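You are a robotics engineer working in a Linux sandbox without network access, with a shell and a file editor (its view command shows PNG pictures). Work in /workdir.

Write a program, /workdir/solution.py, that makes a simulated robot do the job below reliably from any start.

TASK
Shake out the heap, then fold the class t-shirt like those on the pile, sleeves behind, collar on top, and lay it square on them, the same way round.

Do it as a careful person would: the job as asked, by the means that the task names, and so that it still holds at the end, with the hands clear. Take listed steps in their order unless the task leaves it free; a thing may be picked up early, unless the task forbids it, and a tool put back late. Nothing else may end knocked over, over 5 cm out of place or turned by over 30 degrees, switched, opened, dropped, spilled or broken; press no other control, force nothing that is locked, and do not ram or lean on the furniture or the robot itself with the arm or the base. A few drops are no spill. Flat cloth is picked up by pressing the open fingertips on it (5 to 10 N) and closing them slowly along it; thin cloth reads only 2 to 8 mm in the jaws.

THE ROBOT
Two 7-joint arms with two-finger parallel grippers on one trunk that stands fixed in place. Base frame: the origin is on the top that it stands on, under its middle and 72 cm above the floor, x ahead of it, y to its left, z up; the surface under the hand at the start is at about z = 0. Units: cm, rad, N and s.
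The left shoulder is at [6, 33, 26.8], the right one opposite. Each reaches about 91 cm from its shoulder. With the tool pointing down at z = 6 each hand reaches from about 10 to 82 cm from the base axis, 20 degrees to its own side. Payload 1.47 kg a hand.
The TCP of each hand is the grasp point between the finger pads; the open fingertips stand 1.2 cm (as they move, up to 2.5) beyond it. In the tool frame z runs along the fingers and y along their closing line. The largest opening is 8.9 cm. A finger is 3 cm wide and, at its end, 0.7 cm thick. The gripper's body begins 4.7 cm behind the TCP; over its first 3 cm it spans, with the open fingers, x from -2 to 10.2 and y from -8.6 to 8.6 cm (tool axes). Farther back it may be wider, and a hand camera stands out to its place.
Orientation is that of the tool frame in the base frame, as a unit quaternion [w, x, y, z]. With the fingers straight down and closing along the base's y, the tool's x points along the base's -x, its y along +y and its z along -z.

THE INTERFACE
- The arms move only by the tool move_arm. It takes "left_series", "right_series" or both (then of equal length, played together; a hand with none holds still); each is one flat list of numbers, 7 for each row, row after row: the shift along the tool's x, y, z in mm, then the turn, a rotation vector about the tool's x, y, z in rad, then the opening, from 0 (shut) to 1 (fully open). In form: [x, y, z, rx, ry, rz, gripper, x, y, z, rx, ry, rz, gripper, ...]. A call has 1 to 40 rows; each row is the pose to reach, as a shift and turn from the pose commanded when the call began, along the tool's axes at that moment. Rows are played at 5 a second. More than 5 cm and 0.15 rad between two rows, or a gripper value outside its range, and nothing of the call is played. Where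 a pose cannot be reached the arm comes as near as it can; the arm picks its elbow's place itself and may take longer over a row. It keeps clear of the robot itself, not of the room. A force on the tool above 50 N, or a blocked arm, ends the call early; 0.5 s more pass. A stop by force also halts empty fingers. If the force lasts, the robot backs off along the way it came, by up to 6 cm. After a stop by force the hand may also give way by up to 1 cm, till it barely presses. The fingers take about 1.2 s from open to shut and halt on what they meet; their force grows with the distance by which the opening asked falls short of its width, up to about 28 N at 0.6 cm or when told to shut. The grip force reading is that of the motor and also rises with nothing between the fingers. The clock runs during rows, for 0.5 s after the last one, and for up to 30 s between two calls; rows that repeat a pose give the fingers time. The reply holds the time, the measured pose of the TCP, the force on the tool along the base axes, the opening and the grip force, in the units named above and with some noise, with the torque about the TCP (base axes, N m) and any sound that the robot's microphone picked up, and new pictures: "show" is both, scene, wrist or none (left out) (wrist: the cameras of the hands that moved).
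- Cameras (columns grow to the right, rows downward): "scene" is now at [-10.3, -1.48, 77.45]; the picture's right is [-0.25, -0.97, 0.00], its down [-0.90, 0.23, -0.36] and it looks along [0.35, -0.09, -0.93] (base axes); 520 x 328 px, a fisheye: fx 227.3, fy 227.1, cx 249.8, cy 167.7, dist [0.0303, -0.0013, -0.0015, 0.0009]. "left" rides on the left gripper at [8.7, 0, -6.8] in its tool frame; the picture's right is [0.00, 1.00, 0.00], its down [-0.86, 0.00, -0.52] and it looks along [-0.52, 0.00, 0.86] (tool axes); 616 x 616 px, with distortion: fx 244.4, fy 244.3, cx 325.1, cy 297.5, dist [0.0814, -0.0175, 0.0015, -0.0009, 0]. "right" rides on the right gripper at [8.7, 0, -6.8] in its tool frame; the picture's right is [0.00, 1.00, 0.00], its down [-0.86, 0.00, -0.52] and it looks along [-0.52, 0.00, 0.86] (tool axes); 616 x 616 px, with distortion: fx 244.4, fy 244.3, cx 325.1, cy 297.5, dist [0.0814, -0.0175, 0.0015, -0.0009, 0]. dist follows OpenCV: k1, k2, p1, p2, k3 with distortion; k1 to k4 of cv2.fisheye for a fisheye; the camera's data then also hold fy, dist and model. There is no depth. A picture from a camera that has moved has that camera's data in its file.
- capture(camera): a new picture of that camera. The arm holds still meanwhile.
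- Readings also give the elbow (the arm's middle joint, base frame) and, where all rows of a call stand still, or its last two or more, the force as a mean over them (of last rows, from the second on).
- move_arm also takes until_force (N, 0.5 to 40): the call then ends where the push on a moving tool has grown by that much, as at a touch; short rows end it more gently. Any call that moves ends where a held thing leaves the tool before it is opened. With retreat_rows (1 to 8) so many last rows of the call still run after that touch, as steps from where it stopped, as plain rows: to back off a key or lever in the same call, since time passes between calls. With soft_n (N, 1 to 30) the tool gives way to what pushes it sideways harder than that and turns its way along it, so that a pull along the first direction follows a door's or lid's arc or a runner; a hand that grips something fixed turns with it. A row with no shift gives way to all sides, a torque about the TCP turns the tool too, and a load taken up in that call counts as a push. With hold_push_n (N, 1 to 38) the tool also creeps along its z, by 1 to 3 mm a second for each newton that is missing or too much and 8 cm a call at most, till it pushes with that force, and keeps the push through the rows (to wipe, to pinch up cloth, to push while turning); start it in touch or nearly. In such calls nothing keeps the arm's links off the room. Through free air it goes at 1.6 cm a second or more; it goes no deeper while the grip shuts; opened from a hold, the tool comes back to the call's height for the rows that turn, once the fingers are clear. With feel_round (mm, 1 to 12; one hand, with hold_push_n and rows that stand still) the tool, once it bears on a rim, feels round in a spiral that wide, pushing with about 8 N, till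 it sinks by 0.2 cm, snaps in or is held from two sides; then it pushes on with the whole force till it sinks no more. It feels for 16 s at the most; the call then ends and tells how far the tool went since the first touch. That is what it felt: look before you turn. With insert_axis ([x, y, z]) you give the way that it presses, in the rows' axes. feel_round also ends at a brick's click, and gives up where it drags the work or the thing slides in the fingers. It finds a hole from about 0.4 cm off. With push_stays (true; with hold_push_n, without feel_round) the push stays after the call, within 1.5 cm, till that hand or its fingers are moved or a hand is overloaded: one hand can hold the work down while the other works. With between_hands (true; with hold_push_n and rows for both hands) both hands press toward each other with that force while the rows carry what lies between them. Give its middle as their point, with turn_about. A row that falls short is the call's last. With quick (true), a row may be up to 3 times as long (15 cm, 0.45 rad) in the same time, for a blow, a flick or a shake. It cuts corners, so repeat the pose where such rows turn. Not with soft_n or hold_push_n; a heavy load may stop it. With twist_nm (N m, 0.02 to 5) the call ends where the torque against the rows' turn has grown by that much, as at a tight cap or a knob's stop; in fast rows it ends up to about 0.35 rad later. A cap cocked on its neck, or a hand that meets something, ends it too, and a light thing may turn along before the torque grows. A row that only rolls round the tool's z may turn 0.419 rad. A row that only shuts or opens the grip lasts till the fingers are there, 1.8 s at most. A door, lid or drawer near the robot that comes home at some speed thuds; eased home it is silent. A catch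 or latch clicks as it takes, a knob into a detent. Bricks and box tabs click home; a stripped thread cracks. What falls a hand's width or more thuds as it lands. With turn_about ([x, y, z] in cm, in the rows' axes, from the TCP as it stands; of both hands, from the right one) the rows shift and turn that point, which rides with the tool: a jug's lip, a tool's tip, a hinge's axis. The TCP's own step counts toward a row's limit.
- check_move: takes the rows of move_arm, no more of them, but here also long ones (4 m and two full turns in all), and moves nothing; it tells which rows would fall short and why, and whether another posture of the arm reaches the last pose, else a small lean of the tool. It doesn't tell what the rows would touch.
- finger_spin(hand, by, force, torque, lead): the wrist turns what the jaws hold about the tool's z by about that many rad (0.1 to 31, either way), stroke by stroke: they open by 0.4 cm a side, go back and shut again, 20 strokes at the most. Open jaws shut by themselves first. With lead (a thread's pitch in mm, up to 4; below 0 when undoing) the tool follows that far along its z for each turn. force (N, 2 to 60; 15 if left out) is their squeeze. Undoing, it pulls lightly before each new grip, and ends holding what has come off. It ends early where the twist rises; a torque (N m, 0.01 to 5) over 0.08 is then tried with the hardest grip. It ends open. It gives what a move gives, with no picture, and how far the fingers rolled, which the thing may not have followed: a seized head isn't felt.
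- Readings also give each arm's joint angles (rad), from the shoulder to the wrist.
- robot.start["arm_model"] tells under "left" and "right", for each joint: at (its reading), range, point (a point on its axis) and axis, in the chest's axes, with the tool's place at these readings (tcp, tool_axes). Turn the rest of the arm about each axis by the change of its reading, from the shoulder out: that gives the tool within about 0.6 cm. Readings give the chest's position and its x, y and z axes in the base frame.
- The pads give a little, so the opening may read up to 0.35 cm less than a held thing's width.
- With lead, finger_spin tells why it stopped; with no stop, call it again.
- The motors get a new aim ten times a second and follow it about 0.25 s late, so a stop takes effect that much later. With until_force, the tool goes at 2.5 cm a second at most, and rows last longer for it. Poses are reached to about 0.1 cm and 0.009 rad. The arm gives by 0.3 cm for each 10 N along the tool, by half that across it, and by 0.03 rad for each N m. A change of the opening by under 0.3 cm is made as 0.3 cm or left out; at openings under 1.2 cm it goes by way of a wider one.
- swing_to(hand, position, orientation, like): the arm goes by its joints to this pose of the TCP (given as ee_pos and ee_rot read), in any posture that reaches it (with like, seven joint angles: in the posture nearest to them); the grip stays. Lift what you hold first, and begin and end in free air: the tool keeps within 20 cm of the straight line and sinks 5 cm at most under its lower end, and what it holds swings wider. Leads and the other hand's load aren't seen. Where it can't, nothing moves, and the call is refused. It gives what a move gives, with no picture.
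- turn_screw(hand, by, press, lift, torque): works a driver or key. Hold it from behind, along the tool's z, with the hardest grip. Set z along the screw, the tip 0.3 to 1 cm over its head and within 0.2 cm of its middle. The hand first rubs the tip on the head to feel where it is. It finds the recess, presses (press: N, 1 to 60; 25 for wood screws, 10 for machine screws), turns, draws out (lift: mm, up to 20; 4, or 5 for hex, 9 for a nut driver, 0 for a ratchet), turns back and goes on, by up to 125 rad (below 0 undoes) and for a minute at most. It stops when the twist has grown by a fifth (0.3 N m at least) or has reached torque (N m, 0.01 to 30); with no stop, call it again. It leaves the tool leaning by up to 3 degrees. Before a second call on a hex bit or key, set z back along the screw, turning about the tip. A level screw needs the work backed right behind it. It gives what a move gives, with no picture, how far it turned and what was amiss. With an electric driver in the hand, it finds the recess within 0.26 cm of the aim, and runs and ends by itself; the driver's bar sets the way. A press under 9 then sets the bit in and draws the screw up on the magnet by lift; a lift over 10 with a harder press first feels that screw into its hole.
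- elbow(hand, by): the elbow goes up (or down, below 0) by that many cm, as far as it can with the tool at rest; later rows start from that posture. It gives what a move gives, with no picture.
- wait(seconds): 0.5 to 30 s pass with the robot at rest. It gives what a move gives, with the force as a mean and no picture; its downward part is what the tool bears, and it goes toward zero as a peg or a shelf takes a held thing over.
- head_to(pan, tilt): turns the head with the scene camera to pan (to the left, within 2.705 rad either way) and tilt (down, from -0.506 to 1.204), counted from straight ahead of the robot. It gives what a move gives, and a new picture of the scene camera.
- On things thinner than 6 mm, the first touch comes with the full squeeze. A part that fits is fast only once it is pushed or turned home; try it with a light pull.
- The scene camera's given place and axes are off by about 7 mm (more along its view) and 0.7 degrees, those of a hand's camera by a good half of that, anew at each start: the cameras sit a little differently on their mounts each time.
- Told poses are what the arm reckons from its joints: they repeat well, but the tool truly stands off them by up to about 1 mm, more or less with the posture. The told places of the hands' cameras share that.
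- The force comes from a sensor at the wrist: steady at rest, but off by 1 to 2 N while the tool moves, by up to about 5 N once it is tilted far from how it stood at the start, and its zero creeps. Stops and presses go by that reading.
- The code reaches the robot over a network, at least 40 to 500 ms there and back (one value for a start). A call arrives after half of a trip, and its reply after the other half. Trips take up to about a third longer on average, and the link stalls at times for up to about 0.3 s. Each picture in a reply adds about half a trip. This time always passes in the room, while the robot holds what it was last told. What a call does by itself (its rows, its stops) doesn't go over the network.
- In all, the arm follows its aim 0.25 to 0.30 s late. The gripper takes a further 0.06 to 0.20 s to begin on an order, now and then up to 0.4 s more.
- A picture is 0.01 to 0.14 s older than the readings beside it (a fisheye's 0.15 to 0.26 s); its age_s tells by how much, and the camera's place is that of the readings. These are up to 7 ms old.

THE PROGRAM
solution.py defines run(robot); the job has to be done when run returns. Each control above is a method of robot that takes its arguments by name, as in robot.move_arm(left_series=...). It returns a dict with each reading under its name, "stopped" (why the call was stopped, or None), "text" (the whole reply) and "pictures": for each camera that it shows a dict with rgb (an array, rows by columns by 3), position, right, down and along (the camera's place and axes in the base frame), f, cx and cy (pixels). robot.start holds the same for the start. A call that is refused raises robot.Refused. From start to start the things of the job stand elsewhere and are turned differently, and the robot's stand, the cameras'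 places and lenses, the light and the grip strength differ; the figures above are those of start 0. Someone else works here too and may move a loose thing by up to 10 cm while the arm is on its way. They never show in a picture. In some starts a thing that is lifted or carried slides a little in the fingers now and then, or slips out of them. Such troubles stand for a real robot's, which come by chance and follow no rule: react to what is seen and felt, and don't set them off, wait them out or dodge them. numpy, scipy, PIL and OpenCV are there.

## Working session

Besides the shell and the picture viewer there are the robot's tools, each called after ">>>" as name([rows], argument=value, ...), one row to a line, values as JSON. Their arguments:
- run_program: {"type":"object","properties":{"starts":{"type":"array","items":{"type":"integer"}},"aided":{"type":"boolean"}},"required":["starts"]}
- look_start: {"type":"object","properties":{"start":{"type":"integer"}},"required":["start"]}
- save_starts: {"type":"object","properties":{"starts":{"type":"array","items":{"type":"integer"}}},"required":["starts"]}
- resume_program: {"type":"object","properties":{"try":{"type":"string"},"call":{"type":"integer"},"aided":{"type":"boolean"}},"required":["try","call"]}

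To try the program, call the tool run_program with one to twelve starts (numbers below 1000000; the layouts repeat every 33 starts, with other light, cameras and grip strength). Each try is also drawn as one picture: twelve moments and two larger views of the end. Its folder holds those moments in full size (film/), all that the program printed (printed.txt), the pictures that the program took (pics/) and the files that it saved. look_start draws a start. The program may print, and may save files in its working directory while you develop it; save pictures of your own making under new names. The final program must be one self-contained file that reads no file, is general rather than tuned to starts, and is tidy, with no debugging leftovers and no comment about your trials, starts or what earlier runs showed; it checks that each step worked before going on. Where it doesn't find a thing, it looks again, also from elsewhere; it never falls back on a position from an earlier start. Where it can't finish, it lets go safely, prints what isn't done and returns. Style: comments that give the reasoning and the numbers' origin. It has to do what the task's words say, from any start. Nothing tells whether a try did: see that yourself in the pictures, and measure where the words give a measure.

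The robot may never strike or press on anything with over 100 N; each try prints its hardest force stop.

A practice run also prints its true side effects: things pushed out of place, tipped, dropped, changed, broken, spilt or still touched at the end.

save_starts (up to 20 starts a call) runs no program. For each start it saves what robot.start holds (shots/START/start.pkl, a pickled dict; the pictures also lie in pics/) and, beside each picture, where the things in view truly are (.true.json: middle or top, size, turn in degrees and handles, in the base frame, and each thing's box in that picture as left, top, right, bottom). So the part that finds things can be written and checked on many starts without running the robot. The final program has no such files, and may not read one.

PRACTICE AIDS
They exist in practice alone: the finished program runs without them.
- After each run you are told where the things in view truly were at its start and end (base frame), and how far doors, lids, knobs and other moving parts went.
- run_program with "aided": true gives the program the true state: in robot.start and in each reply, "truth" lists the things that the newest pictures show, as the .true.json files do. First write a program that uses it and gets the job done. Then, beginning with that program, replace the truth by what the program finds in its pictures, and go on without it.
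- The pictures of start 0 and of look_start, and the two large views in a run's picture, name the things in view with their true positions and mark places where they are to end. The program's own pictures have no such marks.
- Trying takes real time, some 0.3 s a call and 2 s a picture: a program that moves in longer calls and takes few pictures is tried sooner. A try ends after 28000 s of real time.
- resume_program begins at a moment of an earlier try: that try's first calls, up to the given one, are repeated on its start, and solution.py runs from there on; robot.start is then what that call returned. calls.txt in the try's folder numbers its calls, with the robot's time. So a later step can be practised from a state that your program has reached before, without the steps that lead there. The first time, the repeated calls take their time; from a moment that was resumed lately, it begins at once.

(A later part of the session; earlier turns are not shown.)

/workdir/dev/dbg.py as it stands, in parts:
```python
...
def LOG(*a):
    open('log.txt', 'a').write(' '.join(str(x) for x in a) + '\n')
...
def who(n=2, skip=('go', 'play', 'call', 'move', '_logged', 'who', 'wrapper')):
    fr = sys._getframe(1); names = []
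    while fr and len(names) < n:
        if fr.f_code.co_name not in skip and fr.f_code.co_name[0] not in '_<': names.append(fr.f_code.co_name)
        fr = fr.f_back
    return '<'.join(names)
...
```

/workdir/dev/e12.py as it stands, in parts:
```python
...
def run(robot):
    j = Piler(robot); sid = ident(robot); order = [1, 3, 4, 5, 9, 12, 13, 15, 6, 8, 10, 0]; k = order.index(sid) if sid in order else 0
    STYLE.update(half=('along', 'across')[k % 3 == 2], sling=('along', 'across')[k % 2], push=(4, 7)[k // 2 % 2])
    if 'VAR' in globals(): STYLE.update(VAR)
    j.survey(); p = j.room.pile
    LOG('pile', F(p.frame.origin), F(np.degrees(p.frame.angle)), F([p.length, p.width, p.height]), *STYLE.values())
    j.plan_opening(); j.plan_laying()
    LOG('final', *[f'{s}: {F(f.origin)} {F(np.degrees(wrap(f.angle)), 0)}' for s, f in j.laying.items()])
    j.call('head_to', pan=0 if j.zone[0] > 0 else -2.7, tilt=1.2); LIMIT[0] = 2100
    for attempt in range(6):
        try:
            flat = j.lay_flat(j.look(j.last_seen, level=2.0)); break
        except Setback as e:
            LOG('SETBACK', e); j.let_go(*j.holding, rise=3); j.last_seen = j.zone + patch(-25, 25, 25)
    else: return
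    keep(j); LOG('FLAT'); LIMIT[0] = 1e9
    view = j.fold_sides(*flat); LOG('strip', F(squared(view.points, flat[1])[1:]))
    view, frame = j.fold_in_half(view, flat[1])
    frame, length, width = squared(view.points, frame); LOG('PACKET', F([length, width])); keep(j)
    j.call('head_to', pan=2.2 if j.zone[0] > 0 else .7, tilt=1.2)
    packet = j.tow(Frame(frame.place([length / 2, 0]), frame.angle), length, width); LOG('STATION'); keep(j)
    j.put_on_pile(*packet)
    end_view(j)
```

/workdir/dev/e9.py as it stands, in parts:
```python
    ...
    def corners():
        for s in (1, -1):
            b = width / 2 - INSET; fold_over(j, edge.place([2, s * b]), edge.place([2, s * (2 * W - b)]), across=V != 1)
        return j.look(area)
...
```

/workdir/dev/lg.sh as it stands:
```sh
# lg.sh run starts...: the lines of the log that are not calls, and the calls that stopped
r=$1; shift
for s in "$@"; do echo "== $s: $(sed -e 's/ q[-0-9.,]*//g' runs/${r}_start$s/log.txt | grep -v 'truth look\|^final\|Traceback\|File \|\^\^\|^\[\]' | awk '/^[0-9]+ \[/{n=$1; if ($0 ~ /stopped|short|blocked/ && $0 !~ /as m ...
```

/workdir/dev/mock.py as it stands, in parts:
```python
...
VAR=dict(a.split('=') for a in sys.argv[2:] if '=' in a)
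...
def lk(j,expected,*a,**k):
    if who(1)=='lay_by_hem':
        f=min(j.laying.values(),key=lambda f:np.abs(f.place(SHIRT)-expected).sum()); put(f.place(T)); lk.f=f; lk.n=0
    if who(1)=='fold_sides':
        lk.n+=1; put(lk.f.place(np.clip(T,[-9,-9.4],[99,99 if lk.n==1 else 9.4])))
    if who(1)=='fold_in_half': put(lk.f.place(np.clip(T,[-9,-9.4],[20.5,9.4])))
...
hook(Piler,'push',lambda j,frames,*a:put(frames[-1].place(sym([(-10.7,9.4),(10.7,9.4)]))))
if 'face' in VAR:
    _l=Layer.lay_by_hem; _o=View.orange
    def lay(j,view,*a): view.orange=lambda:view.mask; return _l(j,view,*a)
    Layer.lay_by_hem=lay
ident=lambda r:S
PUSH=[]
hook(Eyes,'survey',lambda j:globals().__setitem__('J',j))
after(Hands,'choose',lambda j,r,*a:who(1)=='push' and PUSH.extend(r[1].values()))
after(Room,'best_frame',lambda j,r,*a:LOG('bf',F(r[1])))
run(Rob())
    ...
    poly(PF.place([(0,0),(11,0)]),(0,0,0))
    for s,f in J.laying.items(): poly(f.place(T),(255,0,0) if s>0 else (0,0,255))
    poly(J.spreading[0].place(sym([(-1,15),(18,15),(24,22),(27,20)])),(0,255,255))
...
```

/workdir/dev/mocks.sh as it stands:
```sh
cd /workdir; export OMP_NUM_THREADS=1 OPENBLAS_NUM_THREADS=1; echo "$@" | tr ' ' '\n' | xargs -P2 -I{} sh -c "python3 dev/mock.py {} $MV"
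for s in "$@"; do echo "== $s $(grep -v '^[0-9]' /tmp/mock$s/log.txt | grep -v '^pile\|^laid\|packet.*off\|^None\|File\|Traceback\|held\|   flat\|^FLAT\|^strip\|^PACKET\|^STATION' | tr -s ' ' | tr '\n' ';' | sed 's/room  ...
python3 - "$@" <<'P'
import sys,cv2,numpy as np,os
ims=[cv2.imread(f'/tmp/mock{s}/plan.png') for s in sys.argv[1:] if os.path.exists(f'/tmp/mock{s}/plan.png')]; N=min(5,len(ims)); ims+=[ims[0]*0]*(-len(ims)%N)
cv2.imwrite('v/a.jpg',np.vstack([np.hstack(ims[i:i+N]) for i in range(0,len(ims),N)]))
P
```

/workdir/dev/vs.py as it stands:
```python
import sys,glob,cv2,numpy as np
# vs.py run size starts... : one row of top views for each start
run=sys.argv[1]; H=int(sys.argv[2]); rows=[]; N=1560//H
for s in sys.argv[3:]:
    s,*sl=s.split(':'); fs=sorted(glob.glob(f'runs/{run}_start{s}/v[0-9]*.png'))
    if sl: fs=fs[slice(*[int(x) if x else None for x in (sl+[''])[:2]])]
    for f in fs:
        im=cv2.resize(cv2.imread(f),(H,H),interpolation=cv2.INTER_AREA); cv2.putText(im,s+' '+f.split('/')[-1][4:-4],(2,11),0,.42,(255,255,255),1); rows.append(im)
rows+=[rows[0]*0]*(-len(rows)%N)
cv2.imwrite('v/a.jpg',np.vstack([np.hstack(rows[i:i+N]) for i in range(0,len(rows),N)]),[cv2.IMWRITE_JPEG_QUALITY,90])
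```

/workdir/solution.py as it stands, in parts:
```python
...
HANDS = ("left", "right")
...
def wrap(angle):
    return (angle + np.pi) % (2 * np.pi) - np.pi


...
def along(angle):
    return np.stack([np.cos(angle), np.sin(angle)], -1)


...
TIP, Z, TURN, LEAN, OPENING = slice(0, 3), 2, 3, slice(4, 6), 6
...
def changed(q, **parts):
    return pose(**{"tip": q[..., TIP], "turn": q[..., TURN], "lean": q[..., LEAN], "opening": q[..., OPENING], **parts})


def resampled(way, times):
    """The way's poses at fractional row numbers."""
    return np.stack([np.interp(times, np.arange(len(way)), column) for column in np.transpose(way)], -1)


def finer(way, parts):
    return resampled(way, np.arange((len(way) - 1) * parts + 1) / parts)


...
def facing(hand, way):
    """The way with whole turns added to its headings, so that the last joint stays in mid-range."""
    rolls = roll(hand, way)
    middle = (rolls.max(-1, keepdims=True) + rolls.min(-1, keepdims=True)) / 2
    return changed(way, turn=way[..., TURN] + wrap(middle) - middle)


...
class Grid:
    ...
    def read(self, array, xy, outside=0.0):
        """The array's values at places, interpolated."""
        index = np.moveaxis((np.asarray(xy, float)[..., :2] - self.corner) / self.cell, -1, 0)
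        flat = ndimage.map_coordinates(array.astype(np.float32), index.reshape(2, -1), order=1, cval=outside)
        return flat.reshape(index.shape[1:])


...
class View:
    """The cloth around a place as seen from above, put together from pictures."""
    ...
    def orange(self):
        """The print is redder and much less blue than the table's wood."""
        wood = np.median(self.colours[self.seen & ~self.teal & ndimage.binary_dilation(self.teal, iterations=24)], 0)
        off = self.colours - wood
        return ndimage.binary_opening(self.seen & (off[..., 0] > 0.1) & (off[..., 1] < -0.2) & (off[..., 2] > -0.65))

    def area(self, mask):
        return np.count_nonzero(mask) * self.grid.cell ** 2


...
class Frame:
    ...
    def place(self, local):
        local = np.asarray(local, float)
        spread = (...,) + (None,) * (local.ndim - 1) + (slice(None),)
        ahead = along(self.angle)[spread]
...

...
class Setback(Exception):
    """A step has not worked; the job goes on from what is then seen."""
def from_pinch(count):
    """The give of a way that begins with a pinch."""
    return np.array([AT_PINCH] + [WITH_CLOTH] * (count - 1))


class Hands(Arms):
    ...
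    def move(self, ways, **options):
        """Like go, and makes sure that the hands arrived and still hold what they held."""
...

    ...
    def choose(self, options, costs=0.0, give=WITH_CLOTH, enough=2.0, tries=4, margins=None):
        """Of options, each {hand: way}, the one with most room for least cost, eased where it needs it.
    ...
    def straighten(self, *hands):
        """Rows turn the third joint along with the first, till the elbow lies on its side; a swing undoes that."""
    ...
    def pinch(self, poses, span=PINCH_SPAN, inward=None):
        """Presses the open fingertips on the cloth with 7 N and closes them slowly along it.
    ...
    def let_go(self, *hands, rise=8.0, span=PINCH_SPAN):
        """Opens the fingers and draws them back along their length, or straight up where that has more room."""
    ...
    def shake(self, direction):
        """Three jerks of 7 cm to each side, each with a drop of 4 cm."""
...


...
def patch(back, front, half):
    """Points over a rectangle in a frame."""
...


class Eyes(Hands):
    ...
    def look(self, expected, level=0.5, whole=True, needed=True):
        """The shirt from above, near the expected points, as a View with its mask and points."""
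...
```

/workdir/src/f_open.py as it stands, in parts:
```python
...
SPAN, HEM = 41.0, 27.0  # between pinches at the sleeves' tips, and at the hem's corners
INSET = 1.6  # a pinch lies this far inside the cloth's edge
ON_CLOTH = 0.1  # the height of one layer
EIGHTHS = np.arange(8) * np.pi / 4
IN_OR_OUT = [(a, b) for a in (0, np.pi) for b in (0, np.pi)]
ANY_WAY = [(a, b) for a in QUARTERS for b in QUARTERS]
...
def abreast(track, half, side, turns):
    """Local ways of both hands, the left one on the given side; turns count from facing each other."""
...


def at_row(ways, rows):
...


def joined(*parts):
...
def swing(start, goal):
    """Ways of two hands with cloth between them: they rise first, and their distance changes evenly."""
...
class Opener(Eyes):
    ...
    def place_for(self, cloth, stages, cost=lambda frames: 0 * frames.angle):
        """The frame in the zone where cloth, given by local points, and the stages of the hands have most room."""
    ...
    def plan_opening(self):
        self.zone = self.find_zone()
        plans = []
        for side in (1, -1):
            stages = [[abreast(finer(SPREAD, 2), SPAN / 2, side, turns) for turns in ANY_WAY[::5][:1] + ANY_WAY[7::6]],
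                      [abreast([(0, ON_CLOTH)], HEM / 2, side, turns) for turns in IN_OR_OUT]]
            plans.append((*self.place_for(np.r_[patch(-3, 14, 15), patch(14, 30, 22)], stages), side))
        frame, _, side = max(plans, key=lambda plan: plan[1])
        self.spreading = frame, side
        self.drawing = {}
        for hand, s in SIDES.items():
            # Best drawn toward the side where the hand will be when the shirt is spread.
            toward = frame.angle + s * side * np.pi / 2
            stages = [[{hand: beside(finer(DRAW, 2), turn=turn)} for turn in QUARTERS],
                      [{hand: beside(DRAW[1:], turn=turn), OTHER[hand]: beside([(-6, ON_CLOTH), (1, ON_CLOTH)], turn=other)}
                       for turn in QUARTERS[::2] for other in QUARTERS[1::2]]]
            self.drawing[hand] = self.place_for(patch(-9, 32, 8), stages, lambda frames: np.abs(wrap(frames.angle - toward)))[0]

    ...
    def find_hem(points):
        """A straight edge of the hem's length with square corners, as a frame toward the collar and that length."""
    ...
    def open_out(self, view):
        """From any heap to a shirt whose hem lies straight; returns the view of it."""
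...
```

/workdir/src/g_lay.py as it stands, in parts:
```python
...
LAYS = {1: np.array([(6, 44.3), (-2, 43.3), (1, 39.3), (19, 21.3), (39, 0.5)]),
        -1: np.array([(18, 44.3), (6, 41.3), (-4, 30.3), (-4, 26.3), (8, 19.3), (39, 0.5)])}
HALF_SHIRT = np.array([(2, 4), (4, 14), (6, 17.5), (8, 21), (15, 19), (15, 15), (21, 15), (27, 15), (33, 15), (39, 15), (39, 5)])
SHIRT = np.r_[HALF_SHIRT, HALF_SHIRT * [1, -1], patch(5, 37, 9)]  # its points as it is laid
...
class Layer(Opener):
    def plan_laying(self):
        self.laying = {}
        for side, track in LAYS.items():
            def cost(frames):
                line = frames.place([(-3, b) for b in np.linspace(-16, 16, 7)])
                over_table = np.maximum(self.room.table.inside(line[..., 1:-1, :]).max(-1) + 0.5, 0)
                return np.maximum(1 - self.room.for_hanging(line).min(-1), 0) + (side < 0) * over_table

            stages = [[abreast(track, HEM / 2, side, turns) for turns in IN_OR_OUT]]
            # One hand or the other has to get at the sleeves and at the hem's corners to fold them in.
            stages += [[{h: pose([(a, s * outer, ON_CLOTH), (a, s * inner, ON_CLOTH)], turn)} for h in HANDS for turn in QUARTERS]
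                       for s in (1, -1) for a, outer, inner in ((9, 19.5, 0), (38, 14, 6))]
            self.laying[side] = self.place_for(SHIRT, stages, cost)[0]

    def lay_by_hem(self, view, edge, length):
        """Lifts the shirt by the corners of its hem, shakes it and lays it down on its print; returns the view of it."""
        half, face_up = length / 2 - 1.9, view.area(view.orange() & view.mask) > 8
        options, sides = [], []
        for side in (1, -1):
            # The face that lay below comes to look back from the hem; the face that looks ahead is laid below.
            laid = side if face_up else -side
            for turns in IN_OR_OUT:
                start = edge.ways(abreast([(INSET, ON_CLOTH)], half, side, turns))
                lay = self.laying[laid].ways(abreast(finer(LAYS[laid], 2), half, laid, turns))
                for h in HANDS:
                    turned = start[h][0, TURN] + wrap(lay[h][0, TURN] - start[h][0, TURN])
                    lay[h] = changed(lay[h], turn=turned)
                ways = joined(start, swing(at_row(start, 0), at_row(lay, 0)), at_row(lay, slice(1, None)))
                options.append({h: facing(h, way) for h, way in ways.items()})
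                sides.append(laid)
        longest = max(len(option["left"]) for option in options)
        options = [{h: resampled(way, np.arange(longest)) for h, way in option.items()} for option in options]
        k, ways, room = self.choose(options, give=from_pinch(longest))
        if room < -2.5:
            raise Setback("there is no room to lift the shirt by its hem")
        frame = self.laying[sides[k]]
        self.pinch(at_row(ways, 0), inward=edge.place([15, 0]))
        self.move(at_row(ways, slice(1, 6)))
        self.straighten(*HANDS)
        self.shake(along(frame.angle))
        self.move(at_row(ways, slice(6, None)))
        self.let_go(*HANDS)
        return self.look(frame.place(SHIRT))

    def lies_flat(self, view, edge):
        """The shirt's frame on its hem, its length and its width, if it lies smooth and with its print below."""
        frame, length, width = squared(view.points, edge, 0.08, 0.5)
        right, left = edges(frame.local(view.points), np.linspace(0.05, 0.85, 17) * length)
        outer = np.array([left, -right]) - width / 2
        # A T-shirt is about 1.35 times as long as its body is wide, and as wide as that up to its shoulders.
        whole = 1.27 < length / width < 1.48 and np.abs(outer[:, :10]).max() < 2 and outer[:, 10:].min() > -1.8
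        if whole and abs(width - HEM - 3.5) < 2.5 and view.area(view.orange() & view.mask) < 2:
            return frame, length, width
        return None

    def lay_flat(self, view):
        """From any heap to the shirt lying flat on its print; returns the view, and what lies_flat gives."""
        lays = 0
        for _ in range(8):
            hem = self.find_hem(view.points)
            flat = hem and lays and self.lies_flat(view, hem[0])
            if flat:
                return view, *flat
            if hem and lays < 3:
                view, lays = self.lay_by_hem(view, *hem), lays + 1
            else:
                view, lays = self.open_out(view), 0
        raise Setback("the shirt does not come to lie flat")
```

```bash
cd /workdir; python3 - <<'P'
s=open('src/g_lay.py').read()
s=s.replace('''HALF_SHIRT =''','''TURNING = np.array([(4, 42.3), (1, 39.3), (12, 20), (30, 0.5)])  # lays down no more than the hem's half smoothly
HALF_SHIRT =''')
s=s.replace('''            self.laying[side] = self.place_for(SHIRT, stages, cost)[0]
''','''            frame, margin = self.place_for(SHIRT, stages, cost)
            self.laying[side] = (frame, side, track, margin)
        # Where the shirt can be laid one way only, it may first have to lie so that the hands can change corners.
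        worse = min(LAYS, key=lambda side: self.laying[side][3])
        if self.laying[worse][3] < -3.5:
            plans = []
            for side in (1, -1):
                stages = [[abreast(track, HEM / 2, s, turns) for turns in IN_OR_OUT]
                          for track, s in (([(TURNING[-1, 0], ON_CLOTH)], -side), (TURNING, side))]
                frame, margin = self.place_for(patch(6, 31, 14), stages)
                plans.append((frame, side, TURNING, margin))
            self.laying[worse] = max(plans, key=lambda plan: plan[3])
''')
a=s.index('    def lay_by_hem'); b=s.index('    def lies_flat')
s=s[:a]+'''    def lay_by_hem(self, view, edge, length):
        """Lifts the shirt by the corners of its hem, shakes it and lays it down on its print.

        Returns the view of it, and whether it now lies where it can be folded.
        """
        half, face_up = length / 2 - 1.9, view.area(view.orange() & view.mask) > 8
        options, plans = [], []
        for side in (1, -1):
            # The face that lay below comes to look back from the hem; the face that looks ahead is laid below.
            frame, laid, track, _ = self.laying[side if face_up else -side]
            for turns in IN_OR_OUT:
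                start = edge.ways(abreast([(INSET, ON_CLOTH)], half, side, turns))
                lay = frame.ways(abreast(finer(track, 2), half, laid, turns))
                for h in HANDS:
                    turned = start[h][0, TURN] + wrap(lay[h][0, TURN] - start[h][0, TURN])
                    lay[h] = changed(lay[h], turn=turned)
                ways = joined(start, swing(at_row(start, 0), at_row(lay, 0)), at_row(lay, slice(1, None)))
                options.append({h: facing(h, way) for h, way in ways.items()})
                plans.append((frame, track is not TURNING))
        longest = max(len(option["left"]) for option in options)
        options = [{h: resampled(way, np.arange(longest)) for h, way in option.items()} for option in options]
        k, ways, room = self.choose(options, [4 * (not final) for _, final in plans], from_pinch(longest))
        if room < -2.5:
            raise Setback("there is no room to lift the shirt by its hem")
        frame, final = plans[k]
        self.pinch(at_row(ways, 0), inward=edge.place([15, 0]))
        self.move(at_row(ways, slice(1, 6)))
        self.straighten(*HANDS)
        if final:
            self.shake(along(frame.angle))
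        self.move(at_row(ways, slice(6, None)))
        self.let_go(*HANDS)
        return self.look(frame.place(SHIRT)), final

'''+s[b:]
s=s.replace('''        lays = 0
        for _ in range(8):
            hem = self.find_hem(view.points)
            flat = hem and lays and self.lies_flat(view, hem[0])''','''        lays, in_place = 0, False
        for _ in range(9):
            hem = self.find_hem(view.points)
            flat = hem and in_place and self.lies_flat(view, hem[0])''')
s=s.replace('''                view, lays = self.lay_by_hem(view, *hem), lays + 1
            else:
                view, lays = self.open_out(view), 0''','''                (view, in_place), lays = self.lay_by_hem(view, *hem), lays + 1
            else:
                view, in_place, lays = self.open_out(view), False, 0''')
open('src/g_lay.py','w').write(s)
s=open('src/f_open.py').read()
s=s.replace("ANY_WAY[::5][:1] + ANY_WAY[7::6]","IN_OR_OUT")
open('src/f_open.py','w').write(s)
s=open('dev/e12.py').read()
s=s.replace("for s, f in j.laying.items()]","for s, (f, *_) in j.laying.items()]")
open('dev/e12.py','w').write(s)
s=open('dev/mock.py').read()
s=s.replace("f=min(j.laying.values(),key","f=min([p[0] for p in j.laying.values()],key").replace("for s,f in J.laying.items(): poly","for s,(f,*_) in J.laying.items(): poly")
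s=s.replace("if who(1)=='lay_by_hem':\n","if who(1)=='lay_by_hem':\n        lk.k=getattr(lk,'k',0)+1\n")
s=s.replace("if 'face' in VAR:\n    _l=Layer.lay_by_hem; _o=View.orange\n    def lay(j,view,*a): view.orange=lambda:view.mask; return _l(j,view,*a)\n    Layer.lay_by_hem=lay",
"""_l=Layer.lay_by_hem
def lay(j,view,*a):
    up='face' in VAR
    if getattr(lk,'k',0):
        key,pl=[(k,p) for k,p in j.laying.items() if p[0] is lk.f][0]; up=key!=pl[1]
    if up: view.orange=lambda:view.mask
    r=_l(j,view,*a); LOG('laid_',r[1]); return r
Layer.lay_by_hem=lay""")
open('dev/mock.py','w').write(s)
P
cat src/*.py dev/dbg.py dev/e12.py > solution.py; sed -i 's/\\|^laid\\|/\\|/' dev/mocks.sh; MV="sling=along half=along" W=800 bash dev/mocks.sh 0 2 7 28 10 1
```

```text
== 0 bf -0.9;bf -2.1;bf 4.0;bf 4.0;bf -1.8;bf -6.5;bf 0.8;bf -0.4;final 1: -50.3,11.4 -6 -1: -30.9,27.9 -87;laid_ False; lay_by_hem lr 0 0.1 0.29;laid_ True; f rl 18 -0.5 0.31; f rl 26 0.1 0.50; f rl 16 0.6 0.29;bf 2.5;bf 0.7; station 9.2,14.7 -3; push l 0 1.5 0.00; push l 0 1.2 0.00; put_on_pile lr 6 1.2 0.31; 108 [15 t=250.6 c=15] follow<travel L 27
== 2 bf -1.3;bf -2.2;bf 4.0;bf 4.0;bf -2.1;bf -6.4;bf 0.8;bf -0.4;final 1: -48.7,12.7 -9 -1: -30.9,27.9 -87;laid_ False; lay_by_hem lr 0 -0.4 0.35;laid_ True; f rl 18 -0.9 0.29; f l 0 -0.2 0.34; f l 1 0.6 0.27; f rl 26 0.2 0.45; f rl 16 0.3 0.36;bf 2.5;bf 0.8; station 9.2,14.7 -3; push l 0 1.5 0.00; push l 0 1.2 0.00; put_on_pile lr 6 1.2 0.31; 114 [15 t=264.7 c=15] follow<travel L 27
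== 7 bf -0.9;bf -2.1;bf 4.0;bf 4.0;bf -2.1;bf -6.4;bf 0.8;bf -0.4;final 1: -48.7,12.7 -9 -1: -30.9,27.9 -87;laid_ False; lay_by_hem lr 0 -0.4 0.27;laid_ True; f rl 18 -1.3 0.25; f l 0 -0.1 0.31; f l 1 0.6 0.27; f rl 26 0.3 0.43; f rl 16 0.3 0.36;bf 2.1;bf 1.6; station 9.2,15.9 -6; push l 0 1.5 0.00; push l 0 1.1 0.00; put_on_pile lr 6 1.2 0.30; 114 [15 t=266.7 c=15] follow<travel L -1
== 28 bf -0.9;bf -2.1;bf 4.0;bf 4.0;bf -2.1;bf -6.5;bf 0.8;bf -0.4;final 1: -48.7,12.7 -9 -1: -30.9,27.9 -87;laid_ False; lay_by_hem lr 0 -0.1 0.29;laid_ True; f rl 18 -1.7 0.22; f l 0 0.0 0.29; f l 1 0.5 0.28; f rl 26 0.3 0.44; f rl 16 0.3 0.35;bf 2.2;bf 0.7; station 20.0,14.7 33; push l 0 1.5 0.00; push l 0 1.3 0.00; put_on_pile lr 10 1.5 0.36; 115 [15 t=267.8 c=15] follow<travel L 29
== 10 bf 0.2;bf 1.3;bf 4.0;bf 4.0;bf -1.5;bf -1.0;final 1: 14.8,25.1 -69 -1: 41.1,21.7 -123; lay_by_hem lr 6 0.8 0.11;laid_ True; f lr 8 0.3 0.13; f lr 2 0.2 0.14; f rl 24 1.2 0.20;bf 0.5;bf -0.3; station -6.4,13.6 174; push r 2 1.5 0.00; push l 1 0.1 0.00; put_on_pile lr 25 0.7 0.22; 106 [12 t=245.0 c=12] follow<travel L -1
== 1 bf 2.9;bf 2.2;bf 4.0;bf 4.0;bf 0.6;bf 2.5;final 1: 19.7,-24.5 78 -1: 42.3,9.8 -129;laid_ True; f lr 0 1.5 0.00; f rl 16 1.4 0.00; f lr 8 1.4 0.20;bf 1.4;bf 0.1; station -9.0,12.2 -171; push l 1 0.8 0.00; push l 1 0.9 0.00; put_on_pile lr 41 1.5 0.36; 104 [15 t=237.9 c=15] follow<travel L -1
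```

>>> run_program(starts=[1,3,4,5,9,12,13,15,6,8,10,0], aided=true)

```text
start 1: the program ran to its end; ended at 354 s after 145 calls; force stops 0; side effects: none; picture: runs/012_start1/film.png
truly, at the start (base frame, cm): teal class t-shirt middle [20.2, 1.6, 3.2], its own corners (two of the hem, then the upper outer ends) [[14.1, 6.7, 0.1], [20.0, 2.3, 0.1], [17.2, -9.0, 0.1], [21.4, 11.0, 0.1]], the middle of its top edge [24.9, -5.7, 0.5], 21% lying open
truly, at the end (base frame, cm): teal class t-shirt middle [29.2, -4.6, 1.2], its own corners (two of the hem, then the upper outer ends) [[51.6, -6.9, 1.3], [33.7, -8.5, 0.9], [16.2, 15.3, 1.8], [28.8, -24.8, 0.3]], the middle of its top edge [12.2, -4.2, 0.2], 57% lying open

start 3: the program ran to its end; ended at 338 s after 137 calls; force stops 0; side effects: class tee is still touched; picture: runs/012_start3/film.png
truly, at the start (base frame, cm): teal class t-shirt middle [29.6, 9.5, 3.2], its own corners (two of the hem, then the upper outer ends) [[23.9, 15.0, 0.1], [29.4, 10.2, 0.1], [25.7, -0.9, 0.1], [31.5, 18.7, 0.1]], the middle of its top edge [33.6, 1.8, 0.5], 21% lying open
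truly, at the end (base frame, cm): teal class t-shirt middle [35.1, -4.5, 28.0], its own corners (two of the hem, then the upper outer ends) [[38.8, -0.1, 45.6], [31.6, -0.6, 24.0], [35.9, -11.1, 6.5], [26.9, -7.6, 25.1]], the middle of its top edge [39.7, 2.0, 15.3], 11% lying open

start 4: the program ran to its end; ended at 305 s after 119 calls; force stops 0; side effects: class tee is still touched; picture: runs/012_start4/film.png
truly, at the start (base frame, cm): teal class t-shirt middle [24.2, 5.4, 3.2], its own corners (two of the hem, then the upper outer ends) [[16.6, 7.9, 0.1], [23.7, 5.9, 0.1], [25.1, -5.6, 0.1], [21.9, 14.5, 0.1]], the middle of its top edge [31.1, 0.2, 0.5], 20% lying open
truly, at the end (base frame, cm): teal class t-shirt middle [29.9, -4.7, 2.9], its own corners (two of the hem, then the upper outer ends) [[19.7, -8.7, 4.8], [31.2, -9.9, 7.3], [34.3, -12.1, 0.4], [28.0, -2.1, 1.7]], the middle of its top edge [24.0, -10.8, 0.2], 18% lying open; folded class t-shirt middle [-18.4, -13.7, 5.2], turned -115.0 degrees; folded class t-shirt middle [-18.4, -13.9, 3.1], turned -115.0 degrees; folded class t-shirt middle [-18.1, -14.3, 1.0], turned -116.0 degrees

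start 5: the program ran to its end; ended at 336 s after 144 calls; force stops 0; side effects: class tee is still touched; picture: runs/012_start5/film.png
truly, at the start (base frame, cm): teal class t-shirt middle [26.0, 4.0, 3.2], its own corners (two of the hem, then the upper outer ends) [[21.2, 10.3, 0.1], [26.0, 4.8, 0.1], [20.6, -5.6, 0.1], [29.3, 12.9, 0.1]], the middle of its top edge [28.9, -4.2, 0.5], 21% lying open
truly, at the end (base frame, cm): teal class t-shirt middle [31.4, -0.1, 0.9], its own corners (two of the hem, then the upper outer ends) [[34.9, -23.1, 0.1], [12.3, -10.1, 1.6], [23.0, 18.7, 0.4], [52.9, 3.6, 1.4]], the middle of its top edge [35.5, 6.8, 0.2], 70% lying open; folded class t-shirt middle [-19.6, -13.9, 3.1], turned -163.0 degrees; folded class t-shirt middle [-19.7, -14.2, 5.2], turned -164.0 degrees; folded class t-shirt middle [-19.8, -14.3, 1.0], turned -165.0 degrees

start 9: the program ran to its end; ended at 369 s after 149 calls; force stops 0; side effects: class tee is still touched; picture: runs/012_start9/film.png
truly, at the start (base frame, cm): teal class t-shirt middle [16.9, 7.4, 3.2], its own corners (two of the hem, then the upper outer ends) [[10.5, 12.1, 0.1], [16.6, 8.1, 0.1], [14.4, -3.4, 0.1], [17.5, 16.8, 0.1]], the middle of its top edge [21.9, 0.3, 0.5], 21% lying open
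truly, at the end (base frame, cm): teal class t-shirt middle [-20.7, 1.2, 17.1], its own corners (two of the hem, then the upper outer ends) [[-26.3, 6.2, 26.9], [-32.5, 1.1, 12.3], [-21.9, -0.2, 17.9], [-18.2, 0.7, 18.1]], the middle of its top edge [-25.5, 7.3, 20.6], 13% lying open; folded class t-shirt middle [-19.6, -6.4, 5.2], turned -129.0 degrees; folded class t-shirt middle [-19.2, -6.9, 3.1], turned -129.0 degrees; folded class t-shirt middle [-19.4, -7.8, 1.0], turned -130.0 degrees

start 12: the program ran to its end; ended at 337 s after 131 calls; force stops 0; side effects: class tee is still touched; picture: runs/012_start12/film.png
truly, at the start (base frame, cm): teal class t-shirt middle [17.4, 10.4, 3.2], its own corners (two of the hem, then the upper outer ends) [[11.7, 15.9, 0.1], [17.2, 11.1, 0.1], [13.4, 0.1, 0.1], [19.4, 19.6, 0.1]], the middle of its top edge [21.3, 2.6, 0.5], 21% lying open
truly, at the end (base frame, cm): teal class t-shirt middle [26.7, 0.1, 1.2], its own corners (two of the hem, then the upper outer ends) [[51.1, -6.2, 2.2], [33.5, -13.2, 0.2], [5.5, 4.1, 0.8], [20.5, 1.6, 1.6]], the middle of its top edge [16.4, 10.2, 1.4], 57% lying open; folded class t-shirt middle [-19.3, -10.6, 5.2], turned -105.0 degrees

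start 13: the program ran to its end; ended at 383 s after 166 calls; force stops 0; side effects: class tee is still touched; picture: runs/012_start13/film.png
truly, at the start (base frame, cm): teal class t-shirt middle [29.5, 9.0, 3.2], its own corners (two of the hem, then the upper outer ends) [[26.2, 16.2, 0.1], [29.6, 9.7, 0.1], [22.1, 0.8, 0.1], [34.7, 16.9, 0.1]], the middle of its top edge [30.5, 0.3, 0.5], 21% lying open
truly, at the end (base frame, cm): teal class t-shirt middle [18.7, -12.5, 26.8], its own corners (two of the hem, then the upper outer ends) [[9.3, 5.4, 20.1], [11.6, -0.5, 42.2], [28.0, -25.9, 43.3], [20.1, -10.6, 0.1]], the middle of its top edge [28.4, -25.9, 19.5], 16% lying open

start 15: the program ran to its end; ended at 360 s after 143 calls; force stops 0; side effects: class tee is still touched; picture: runs/012_start15/film.png
truly, at the start (base frame, cm): teal class t-shirt middle [17.3, 8.0, 3.2], its own corners (two of the hem, then the upper outer ends) [[9.8, 10.4, 0.1], [16.8, 8.5, 0.1], [18.3, -3.0, 0.1], [15.0, 17.1, 0.1]], the middle of its top edge [24.3, 2.8, 0.5], 21% lying open
truly, at the end (base frame, cm): teal class t-shirt middle [24.8, -16.0, 31.6], its own corners (two of the hem, then the upper outer ends) [[41.5, -20.9, 32.0], [17.7, -19.9, 16.3], [14.1, -9.9, 38.7], [38.9, -20.4, 35.7]], the middle of its top edge [21.9, -14.2, 22.0], 21% lying open

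start 6: the program ran to its end; ended at 378 s after 160 calls; force stops 0; side effects: class tee is still touched; picture: runs/012_start6/film.png
truly, at the start (base frame, cm): teal class t-shirt middle [19.7, 10.1, 3.2], its own corners (two of the hem, then the upper outer ends) [[13.1, 14.5, 0.1], [19.4, 10.8, 0.1], [17.6, -0.8, 0.1], [20.0, 19.6, 0.1]], the middle of its top edge [25.0, 3.2, 0.5], 20% lying open
truly, at the end (base frame, cm): teal class t-shirt middle [28.4, 7.9, 28.8], its own corners (two of the hem, then the upper outer ends) [[28.9, 2.0, 44.7], [36.0, 1.9, 23.0], [28.8, 3.7, 8.3], [28.5, 3.4, 26.2]], the middle of its top edge [27.8, 16.2, 15.6], 10% lying open

start 8: the program ran to its end; ended at 348 s after 147 calls; force stops 0; side effects: none; picture: runs/012_start8/film.png
truly, at the start (base frame, cm): teal class t-shirt middle [18.1, 14.7, 3.2], its own corners (two of the hem, then the upper outer ends) [[12.9, 20.7, 0.1], [18.0, 15.4, 0.1], [13.4, 4.7, 0.1], [20.8, 23.8, 0.1]], the middle of its top edge [21.5, 6.7, 0.5], 21% lying open
truly, at the end (base frame, cm): teal class t-shirt middle [29.4, 6.8, 1.7], its own corners (two of the hem, then the upper outer ends) [[37.7, 15.1, -0.9], [35.3, 17.3, 0.2], [31.3, 8.2, 1.0], [29.9, 6.6, 3.1]], the middle of its top edge [35.7, 13.6, 0.2], 22% lying open

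start 10: the program ran to its end; ended at 350 s after 131 calls; force stops 0; side effects: none; picture: runs/012_start10/film.png
truly, at the start (base frame, cm): teal class t-shirt middle [16.6, 11.2, 3.2], its own corners (two of the hem, then the upper outer ends) [[9.7, 15.2, 0.1], [16.2, 11.9, 0.1], [15.3, 0.3, 0.1], [16.3, 20.7, 0.1]], the middle of its top edge [22.3, 4.7, 0.5], 21% lying open
truly, at the end (base frame, cm): teal class t-shirt middle [21.4, 8.1, 0.9], its own corners (two of the hem, then the upper outer ends) [[39.1, -7.5, 0.5], [18.6, -12.9, 0.2], [10.8, 13.4, 0.1], [24.6, 23.3, 1.4]], the middle of its top edge [10.7, 24.9, 1.4], 62% lying open

start 0: the program ran to its end; ended at 372 s after 146 calls; force stops 0; side effects: class tee is still touched; picture: runs/012_start0/film.png
truly, at the start (base frame, cm): teal class t-shirt middle [43.2, -37.4, 3.2], its own corners (two of the hem, then the upper outer ends) [[49.1, -32.0, 0.1], [44.0, -37.2, 0.1], [33.1, -32.9, 0.1], [52.3, -39.9, 0.1]], the middle of its top edge [35.3, -40.9, 0.5], 21% lying open; folded class t-shirt middle [29.6, -9.4, 5.2], turned 141.0 degrees; folded class t-shirt middle [29.7, -9.9, 3.1], turned 142.0 degrees; folded class t-shirt middle [29.1, -9.9, 1.0], turned 140.0 degrees
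truly, at the end (base frame, cm): teal class t-shirt middle [-30.3, 15.9, 1.0], its own corners (two of the hem, then the upper outer ends) [[-43.4, -1.7, 2.1], [-15.0, 0.7, 0.3], [-14.5, 30.8, 1.5], [-48.2, 24.6, 1.1]], the middle of its top edge [-31.7, 21.9, 0.2], 66% lying open; flags drawer middle [-69.7, -8.3, 4.2], slid to 0.0 (shut 0.0, open 22.0); candles drawer middle [-69.7, -8.3, -9.8], slid to 0.0 (shut 0.0, open 22.0)
truly, parts that move: flags drawer slides from 0 (shut) to 220 (open) mm: 0 at the start, 0 to 0 on the way, 0 at the end; candles drawer slides from 0 (shut) to 220 (open) mm: 0 at the start, 0 to 0 on the way, 0 at the end
```

```bash
cd /workdir; bash dev/lg.sh 012 1 3 4 5 9 12 13 15 6 8 10 0 | cut -c1-1500
```

```text
== 1: @20 pile -26.6,-18.0 -47.5 21.6,17.6,4.8 along along 4;@85 notflat 40.8,31.3 area 1311 print 26 16,16,16,16,16,16,19,22,19 16,16,16,16,16,16,18,19,19;@101 notflat 38.7,31.6 area 1252 print 0 16,15,16,16,16,16,18,19,18 15,16,16,16,16,18,20,22,19;@113 notflat 39.4,31.2 area 1253 print 0 16,16,16,16,16,17,18,19,19 17,16,16,16,16,18,20,22,18;@145 OVERTIME;
== 3: @20 pile -20.1,-16.3 -68.6 22.0,17.9,4.8 along across 4;@76 notflat 41.4,31.1 area 1341 print 21 12,15,15,15,15,15,19,19,18 15,15,16,16,16,16,22,24,22;@76 room lay_by_hem lr 4 -1.3 lean0 0.22;@88 notflat 38.1,30.5 area 1130 print 0 14,15,15,15,15,18,18,18,16 13,14,15,15,15,16,16,17,17;@102 notflat 37.5,31.4 area 1184 print 0 15,15,16,16,16,22,22,21,18 14,15,15,15,15,17,18,18,14;130 [1988 t=315.2 c=15] spread<open_out L 21.5,11.4,14.0,1.0,0.0,0.0 w0.0 F0 R 47.0,-7.5,22.0,-0.6,0.0,-0.0 w0.36 F-0 stopped in row 4 (left hand): the held thing left the tool; the commanded pose is now the measured one ;@130 SETBACK the cloth is not in the left hand;@137 OVERTIME;
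== 4: @21 pile -18.0,-13.6 -25.2 21.3,17.7,6.6 across along 7;@90 flat 40.7,31.7 area 1344 print 0 15,16,16,16,16,20,19,19,18 15,16,16,16,16,16,21,21,20;@90 FLAT;@90 room fold_over rl 18 1.3 lean0 0.06;@95 held 0.28,0.40;@103 room fold_over rl 24 0.2 lean0 0.28;@107 held 0.33,0.65;@110 strip 42.8,11.8;@110 room fold_over rl 21 1.1 lean0 0.27;@118 held 0.28,0.20;119 [1695 t=305.2 c=15] fold_over<fold_in_half L 19.9,-9.7,4.7,-0.8,0.6,0.2 w0.28 F-0 R 26.5,-14.8,7.4,-0.7,0.0,0.7 w0.2 F-1 right hand out of reach, approached as far as the arm can: row 23 (row 23: the arm would meet the robot's body; short by 2.9 cm and 0.;@119 try: f(robot);@119 view, frame = j.fold_in_half(view, flat[1]);@119 self.fold_over(frame, [(start, [length - HEM_SHORT - 2.5, start[1]]) for start in starts], 4.0, 0.1, 1.8, -1.6);@119 self.move(at_row(ways, slice(1, None)), step=3);@119 raise Setback(self.now["stopped"] or "a hand fell short of where it was sent");@119 <run_path>.Setback: a hand fell short of where it was sent;@119 ;
== 5: @20 pile -20.4,-13.9 -73.0 21.6,17.9,5.0 along across 7;@127 notflat 41.9,29.6 area 1312 print 18 8,14,13,14,14,14,19,21,19 13,14,15,16,16,23,26,22,16;@127 room lay_by_hem lr 4 -1.1 lean0 0.07;@139 notflat 35.5,28.2 area 1070 print 0 14,14,14,14,14,14,14,17,17 14,13,14,14,14,15,15,18,19;@144 OVERTIME;
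== 9: @23 pile -20.2,-7.5 -38.7 21.2,18.2,5.6 along along 4;@75 flat 41.7,30.9 area 1298 print 0 14,15,15,16,16,18,19,20,16 15,15,15,16,16,15,22,20,18;@75 FLAT;@75 room fold_over rl 26 1.5 lean0 0.00;@80 held 0.24,0.35;@86 room fold_over rl 16 1.2 lean0 0.00;@93 held 0.27,0.81;@97 strip 41.6,13.6;@97 room fold_over lr 8 0.8 lean0 0.31;@103 held 0.41,0.59;@107 PACKET 20.7,16.6;@109 station -7.6,13.6 171;@109 room push r 3 1.5 lean0 0.00;@116 packet 19.0,11.8 169 21.4,16.7 off 0.4,0.6 -1;@116 room push l 1 0.7 lean0 0.00;124 [1637 t=314.7 c=18] push<tow L 11.9,13.4,0.2,-0.2,-0.0,0.0 w7.05 F4 R 29.5,-37.8,43.0,-0.2,-0.0,0.0 w3.0 F-0 left hand out of reach, approached as far as the arm can: row 5 (row 5: the arm would meet the robot's body; short by 1.4 cm and 0.0 rad);@133 packet 11.6,13.1 173 21.7,16.7 off -19.0,-2.7 3;@133 room push l 1 0.7 lean0 0.00;@139 packet -6.9,13.4 172 20.9,16.6 off -0.7,0.1 1;@139 STATION;@139 room put_on_pile lr 25 0.5 lean0 0.20;@146 held 0.65,0.08;@147 try: f(robot);@147 j.put_on_pile(*packet);@147 self.move(at_row(ways, slice(1, 9)), step=3, show="both");@147 self.check_grips();@147 raise Setback(f"the cloth is not in the {' and '.join(sorted(lost))} hand");@147 <run_path>.Setback: the cloth is not in the right hand;@147 ;
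== 12: @18 pile -18.8,-10.8 -14.0 21.9,18.1,5.0 across across 4;@82 notflat 38.2,29.4 area 950 print 0 15,15,15,14,14,13,13,11,9 16,15,15,14,14,13,11,11,10;@92 notflat 37.2,31.1 area 971 print 0 16,16,16,15,15,14,14,13,10 17,16,16,15,15,14,13,11,10;@103 notflat 36.5,31.1 area 964 print 1 16,16,16,15,15,14,14,13,11 17,16,16,15,15,15,11,11,11;@131 OVERTIME;
== 13: @20 pile -21.6,-9.4 -33.3 21.7,18.1,5.8 along along 7;@83 notflat 41.6,28.2 area 1246 print 0 14,14,14,14,14,15,18,21,17 14,14,14,13,13,19,23,21,16;@99 notflat 41.6,26.6 area 1129 print 0 15,14,14,13,13,12,16,17,18 15,14,13,13,13,14,17,19,14;@115 notflat 40.0,28.3 area 1134 print 0 15,15,14,14,14,13,15,15,14 15,14,14,13,13,18,18,18,16;@166 OVERTIME;
== 15: @20 pile -15.8,-10.1 -49.4 21.4,17.6,5.4 along across 7;@87 notflat 39.5,31.7 area 1263 print 26 15,16,16,16,16,18,21,20,18 15,15,15,16,16,16,17,18,18;@98 notflat 36.9,31.0 area 1193 print 0 15,15,15,15,15,16,17,19,17 15,15,15,16,16,22,24,24,18;@118 notflat 37.6,31.2 area 1168 print 0 9,16,15,15,14,17,18,17,10 15,15,16,17,19,23,22,21,16;@143 OVERTIME;
== 6: @21 pile -24.6,-9.7 -31.0 21.7,17.9,5.4 across along 4;@95 notflat 42.3,31.5 area 1369 print 0 14,16,16,16,16,16,20,20,20 15,15,16,16,16,16,19,20,18;@111 notflat 39.7,31.6 area 1288 print 0 15,15,15,16,16,16,17,19,19 16,15,16,16,16,20,23,24,18;@123 notflat 38.0,32.0 area 1256 print 0 9,16,16,15,15,14,18,18,17 15,16,16,17,17,24,27,23,19;@140 SETBACK the cloth is not in the right hand;@160 OVERTIME;
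== 8: @21 pile -22.2,-9.5 -12.2 21.5,17.8,6.0 along across 4;@94 notflat 40.2,30.5 area 1265 print 25 15,15,15,15,15,15,17,19,18 15,15,15,15,15,15,21,24,21;@110 flat 39.7,30.4 area 1269 print 0 15,15,15,15,15,16,18,19,18 15,15,15,15,15,20,23,24,18;@110 FLAT;@110 room fold_over lr 0 1.1 lean0 0.07;@117 held 0.43,0.43;@124 room fold_over lr 0 1.0 lean0 0.02;@129 held 0.43,0.25;@134 strip 42.3,15.0;@134 room fold_over rl 16 0.7 lean0 0.29;@142 held 0.47,0.29;@145 PACKET 21.5,16.8;@147 station -10.4,15.0 171;@147 room push r 2 -2.1 lean0 0.00;@147 try: f(robot);@147 packet = j.tow(Frame(frame.place([length / 2, 0]), frame.angle), length, width); LOG('STATION'); keep(j);@147 self.push(frames, length, width);@147 raise Setback("there is no room to push the packet along");@147 <run_path>.Setback: there is no room to push the packet along;@147 ;
== 10: @25 pile -23.8,-3.3 -64.8 21.4,17.7,5.0 along along 7;@92 notflat 38.9,23.2 area 973 print 0 14,14,13,12,10,10,9,13,15 15,14,11,10,11,13,16,17,18;@92 room lay_by_hem lr 0 -1.0 lean0 0.31;@109 notflat 40.3,26.2 area 1034 print 0 14,14,13,13,12,12,12,12,13 15,14,13,13,13,12,15,18,16;@125 notflat 38.5,26.9 area 975 print 0 15,14,14,13,13,12,14,13,12 14,14,13,13,12,12,15,17,15;130 [1750 t=348.4 c=19] follow<travel L 29.5,37.7,43.0,0.2,0.0,0.0 w2.95 F0 R 15.9,21.4,9.1,-0.5,-0.1,0.1 w0.48 F-0 right hand out of reach, approached as far as the arm can: row 3 (row 3: the arm would meet the other arm; short by 4.7 cm and 0.0 rad);@130 SETBACK a hand fell short of where it was sent;131 [1761 t=350.1 c=19] let_go<run L 29.5,37.7,43.0,0.2,0.0,0.0 w2.95 F0 R 15.9,21.4,9.2,-0.5,-0.1,0.1 w2.95 F0 right hand out of reach, approached as far as the arm can: row 2 (row 2: the arm would meet the other arm; short by 2.9 cm and 0.0 rad);@131 flat = j.lay_flat(j.look(j.last_seen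, level=2.0)); break;@131 view, in_place, lays = self.open_out(view), False, 0;@131 self.take_diagonal(view);@131 self.draw_out(hand, DROP);@131 self.travel({hand: way[0]}, height=DRAW[0, 1] + 6);@131 self.follow(ways);@131 self.move({h: way[first + 1:stop + 1] for h, way in ways.items()}, step=8,uick=True);@131 raise Setback(self.now["stopped"] or "a hand fell short of where it was sent");@131 <run_path>.Setback: a hand fell short of where it was sent;@131 ;@131 During handling of the above exception, another exceptio
== 0: @10 pile 29.7,-9.4 -128.7 21.3,17.7,6.0 across across 7;@75 room lay_by_hem lr 1 0.5 lean0 0.32;@89 notflat 32.8,35.3 area 1038 print 0 17,17,18,18,17,17,16,16,15 16,17,17,18,18,18,18,18,17;91 [1397 t=236.6 c=14] follow<travel L -12.1,-1.2,12.5,-3.2,0.3,-0.2 w3.04 F-1 R -39.5,-6.3,9.2,0.1,-0.0,-0.0 w3.0 F-0 left hand out of reach, approached as far as the arm can: row 35 (row 35: the arm would meet the robot's body; short by 1.1 cm and 0.017 rad;@91 SETBACK a hand fell short of where it was sent;104 [1621 t=272.2 c=16] lay_by_hem<lay_flat L -11.9,20.7,2.1,-1.7,0.0,0.0 w0.16 F0 R -12.9,-5.4,0.6,1.6,0.3,0.3 w0.4 F-0 left hand out of reach, approached as far as the arm can: row 18 (row 18: the arm would meet the robot's body; short by 2.4 cm and 0.0 rad;@104 SETBACK a hand fell short of where it was sent;@107 room lay_by_hem lr 5 0.6 lean0 0.21;114 [1889 t=314.6 c=17] lay_by_hem<lay_flat L -11.8,20.5,2.1,-1.7,0.0,0.0 w0.24 F0 R -12.7,-5.3,0.5,4.5,0.0,0.2 w0.32 F0 left hand out of reach, approached as far as the arm can: row 19 (row 19: the arm would meet the robot's body; short by 2.3 cm and 0.0 rad;@114 SETBACK a hand fell short of where it was sent;@135 OVERTIME;
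```

```bash
cd /workdir; python3 dev/vs.py 012 120 1 3 4 5 9 12 13 15 6 8 10 0; python3 -c "
import cv2; print(cv2.imread('/workdir/v/a.jpg').shape)"
```

```text
(1200, 1560, 3)
```

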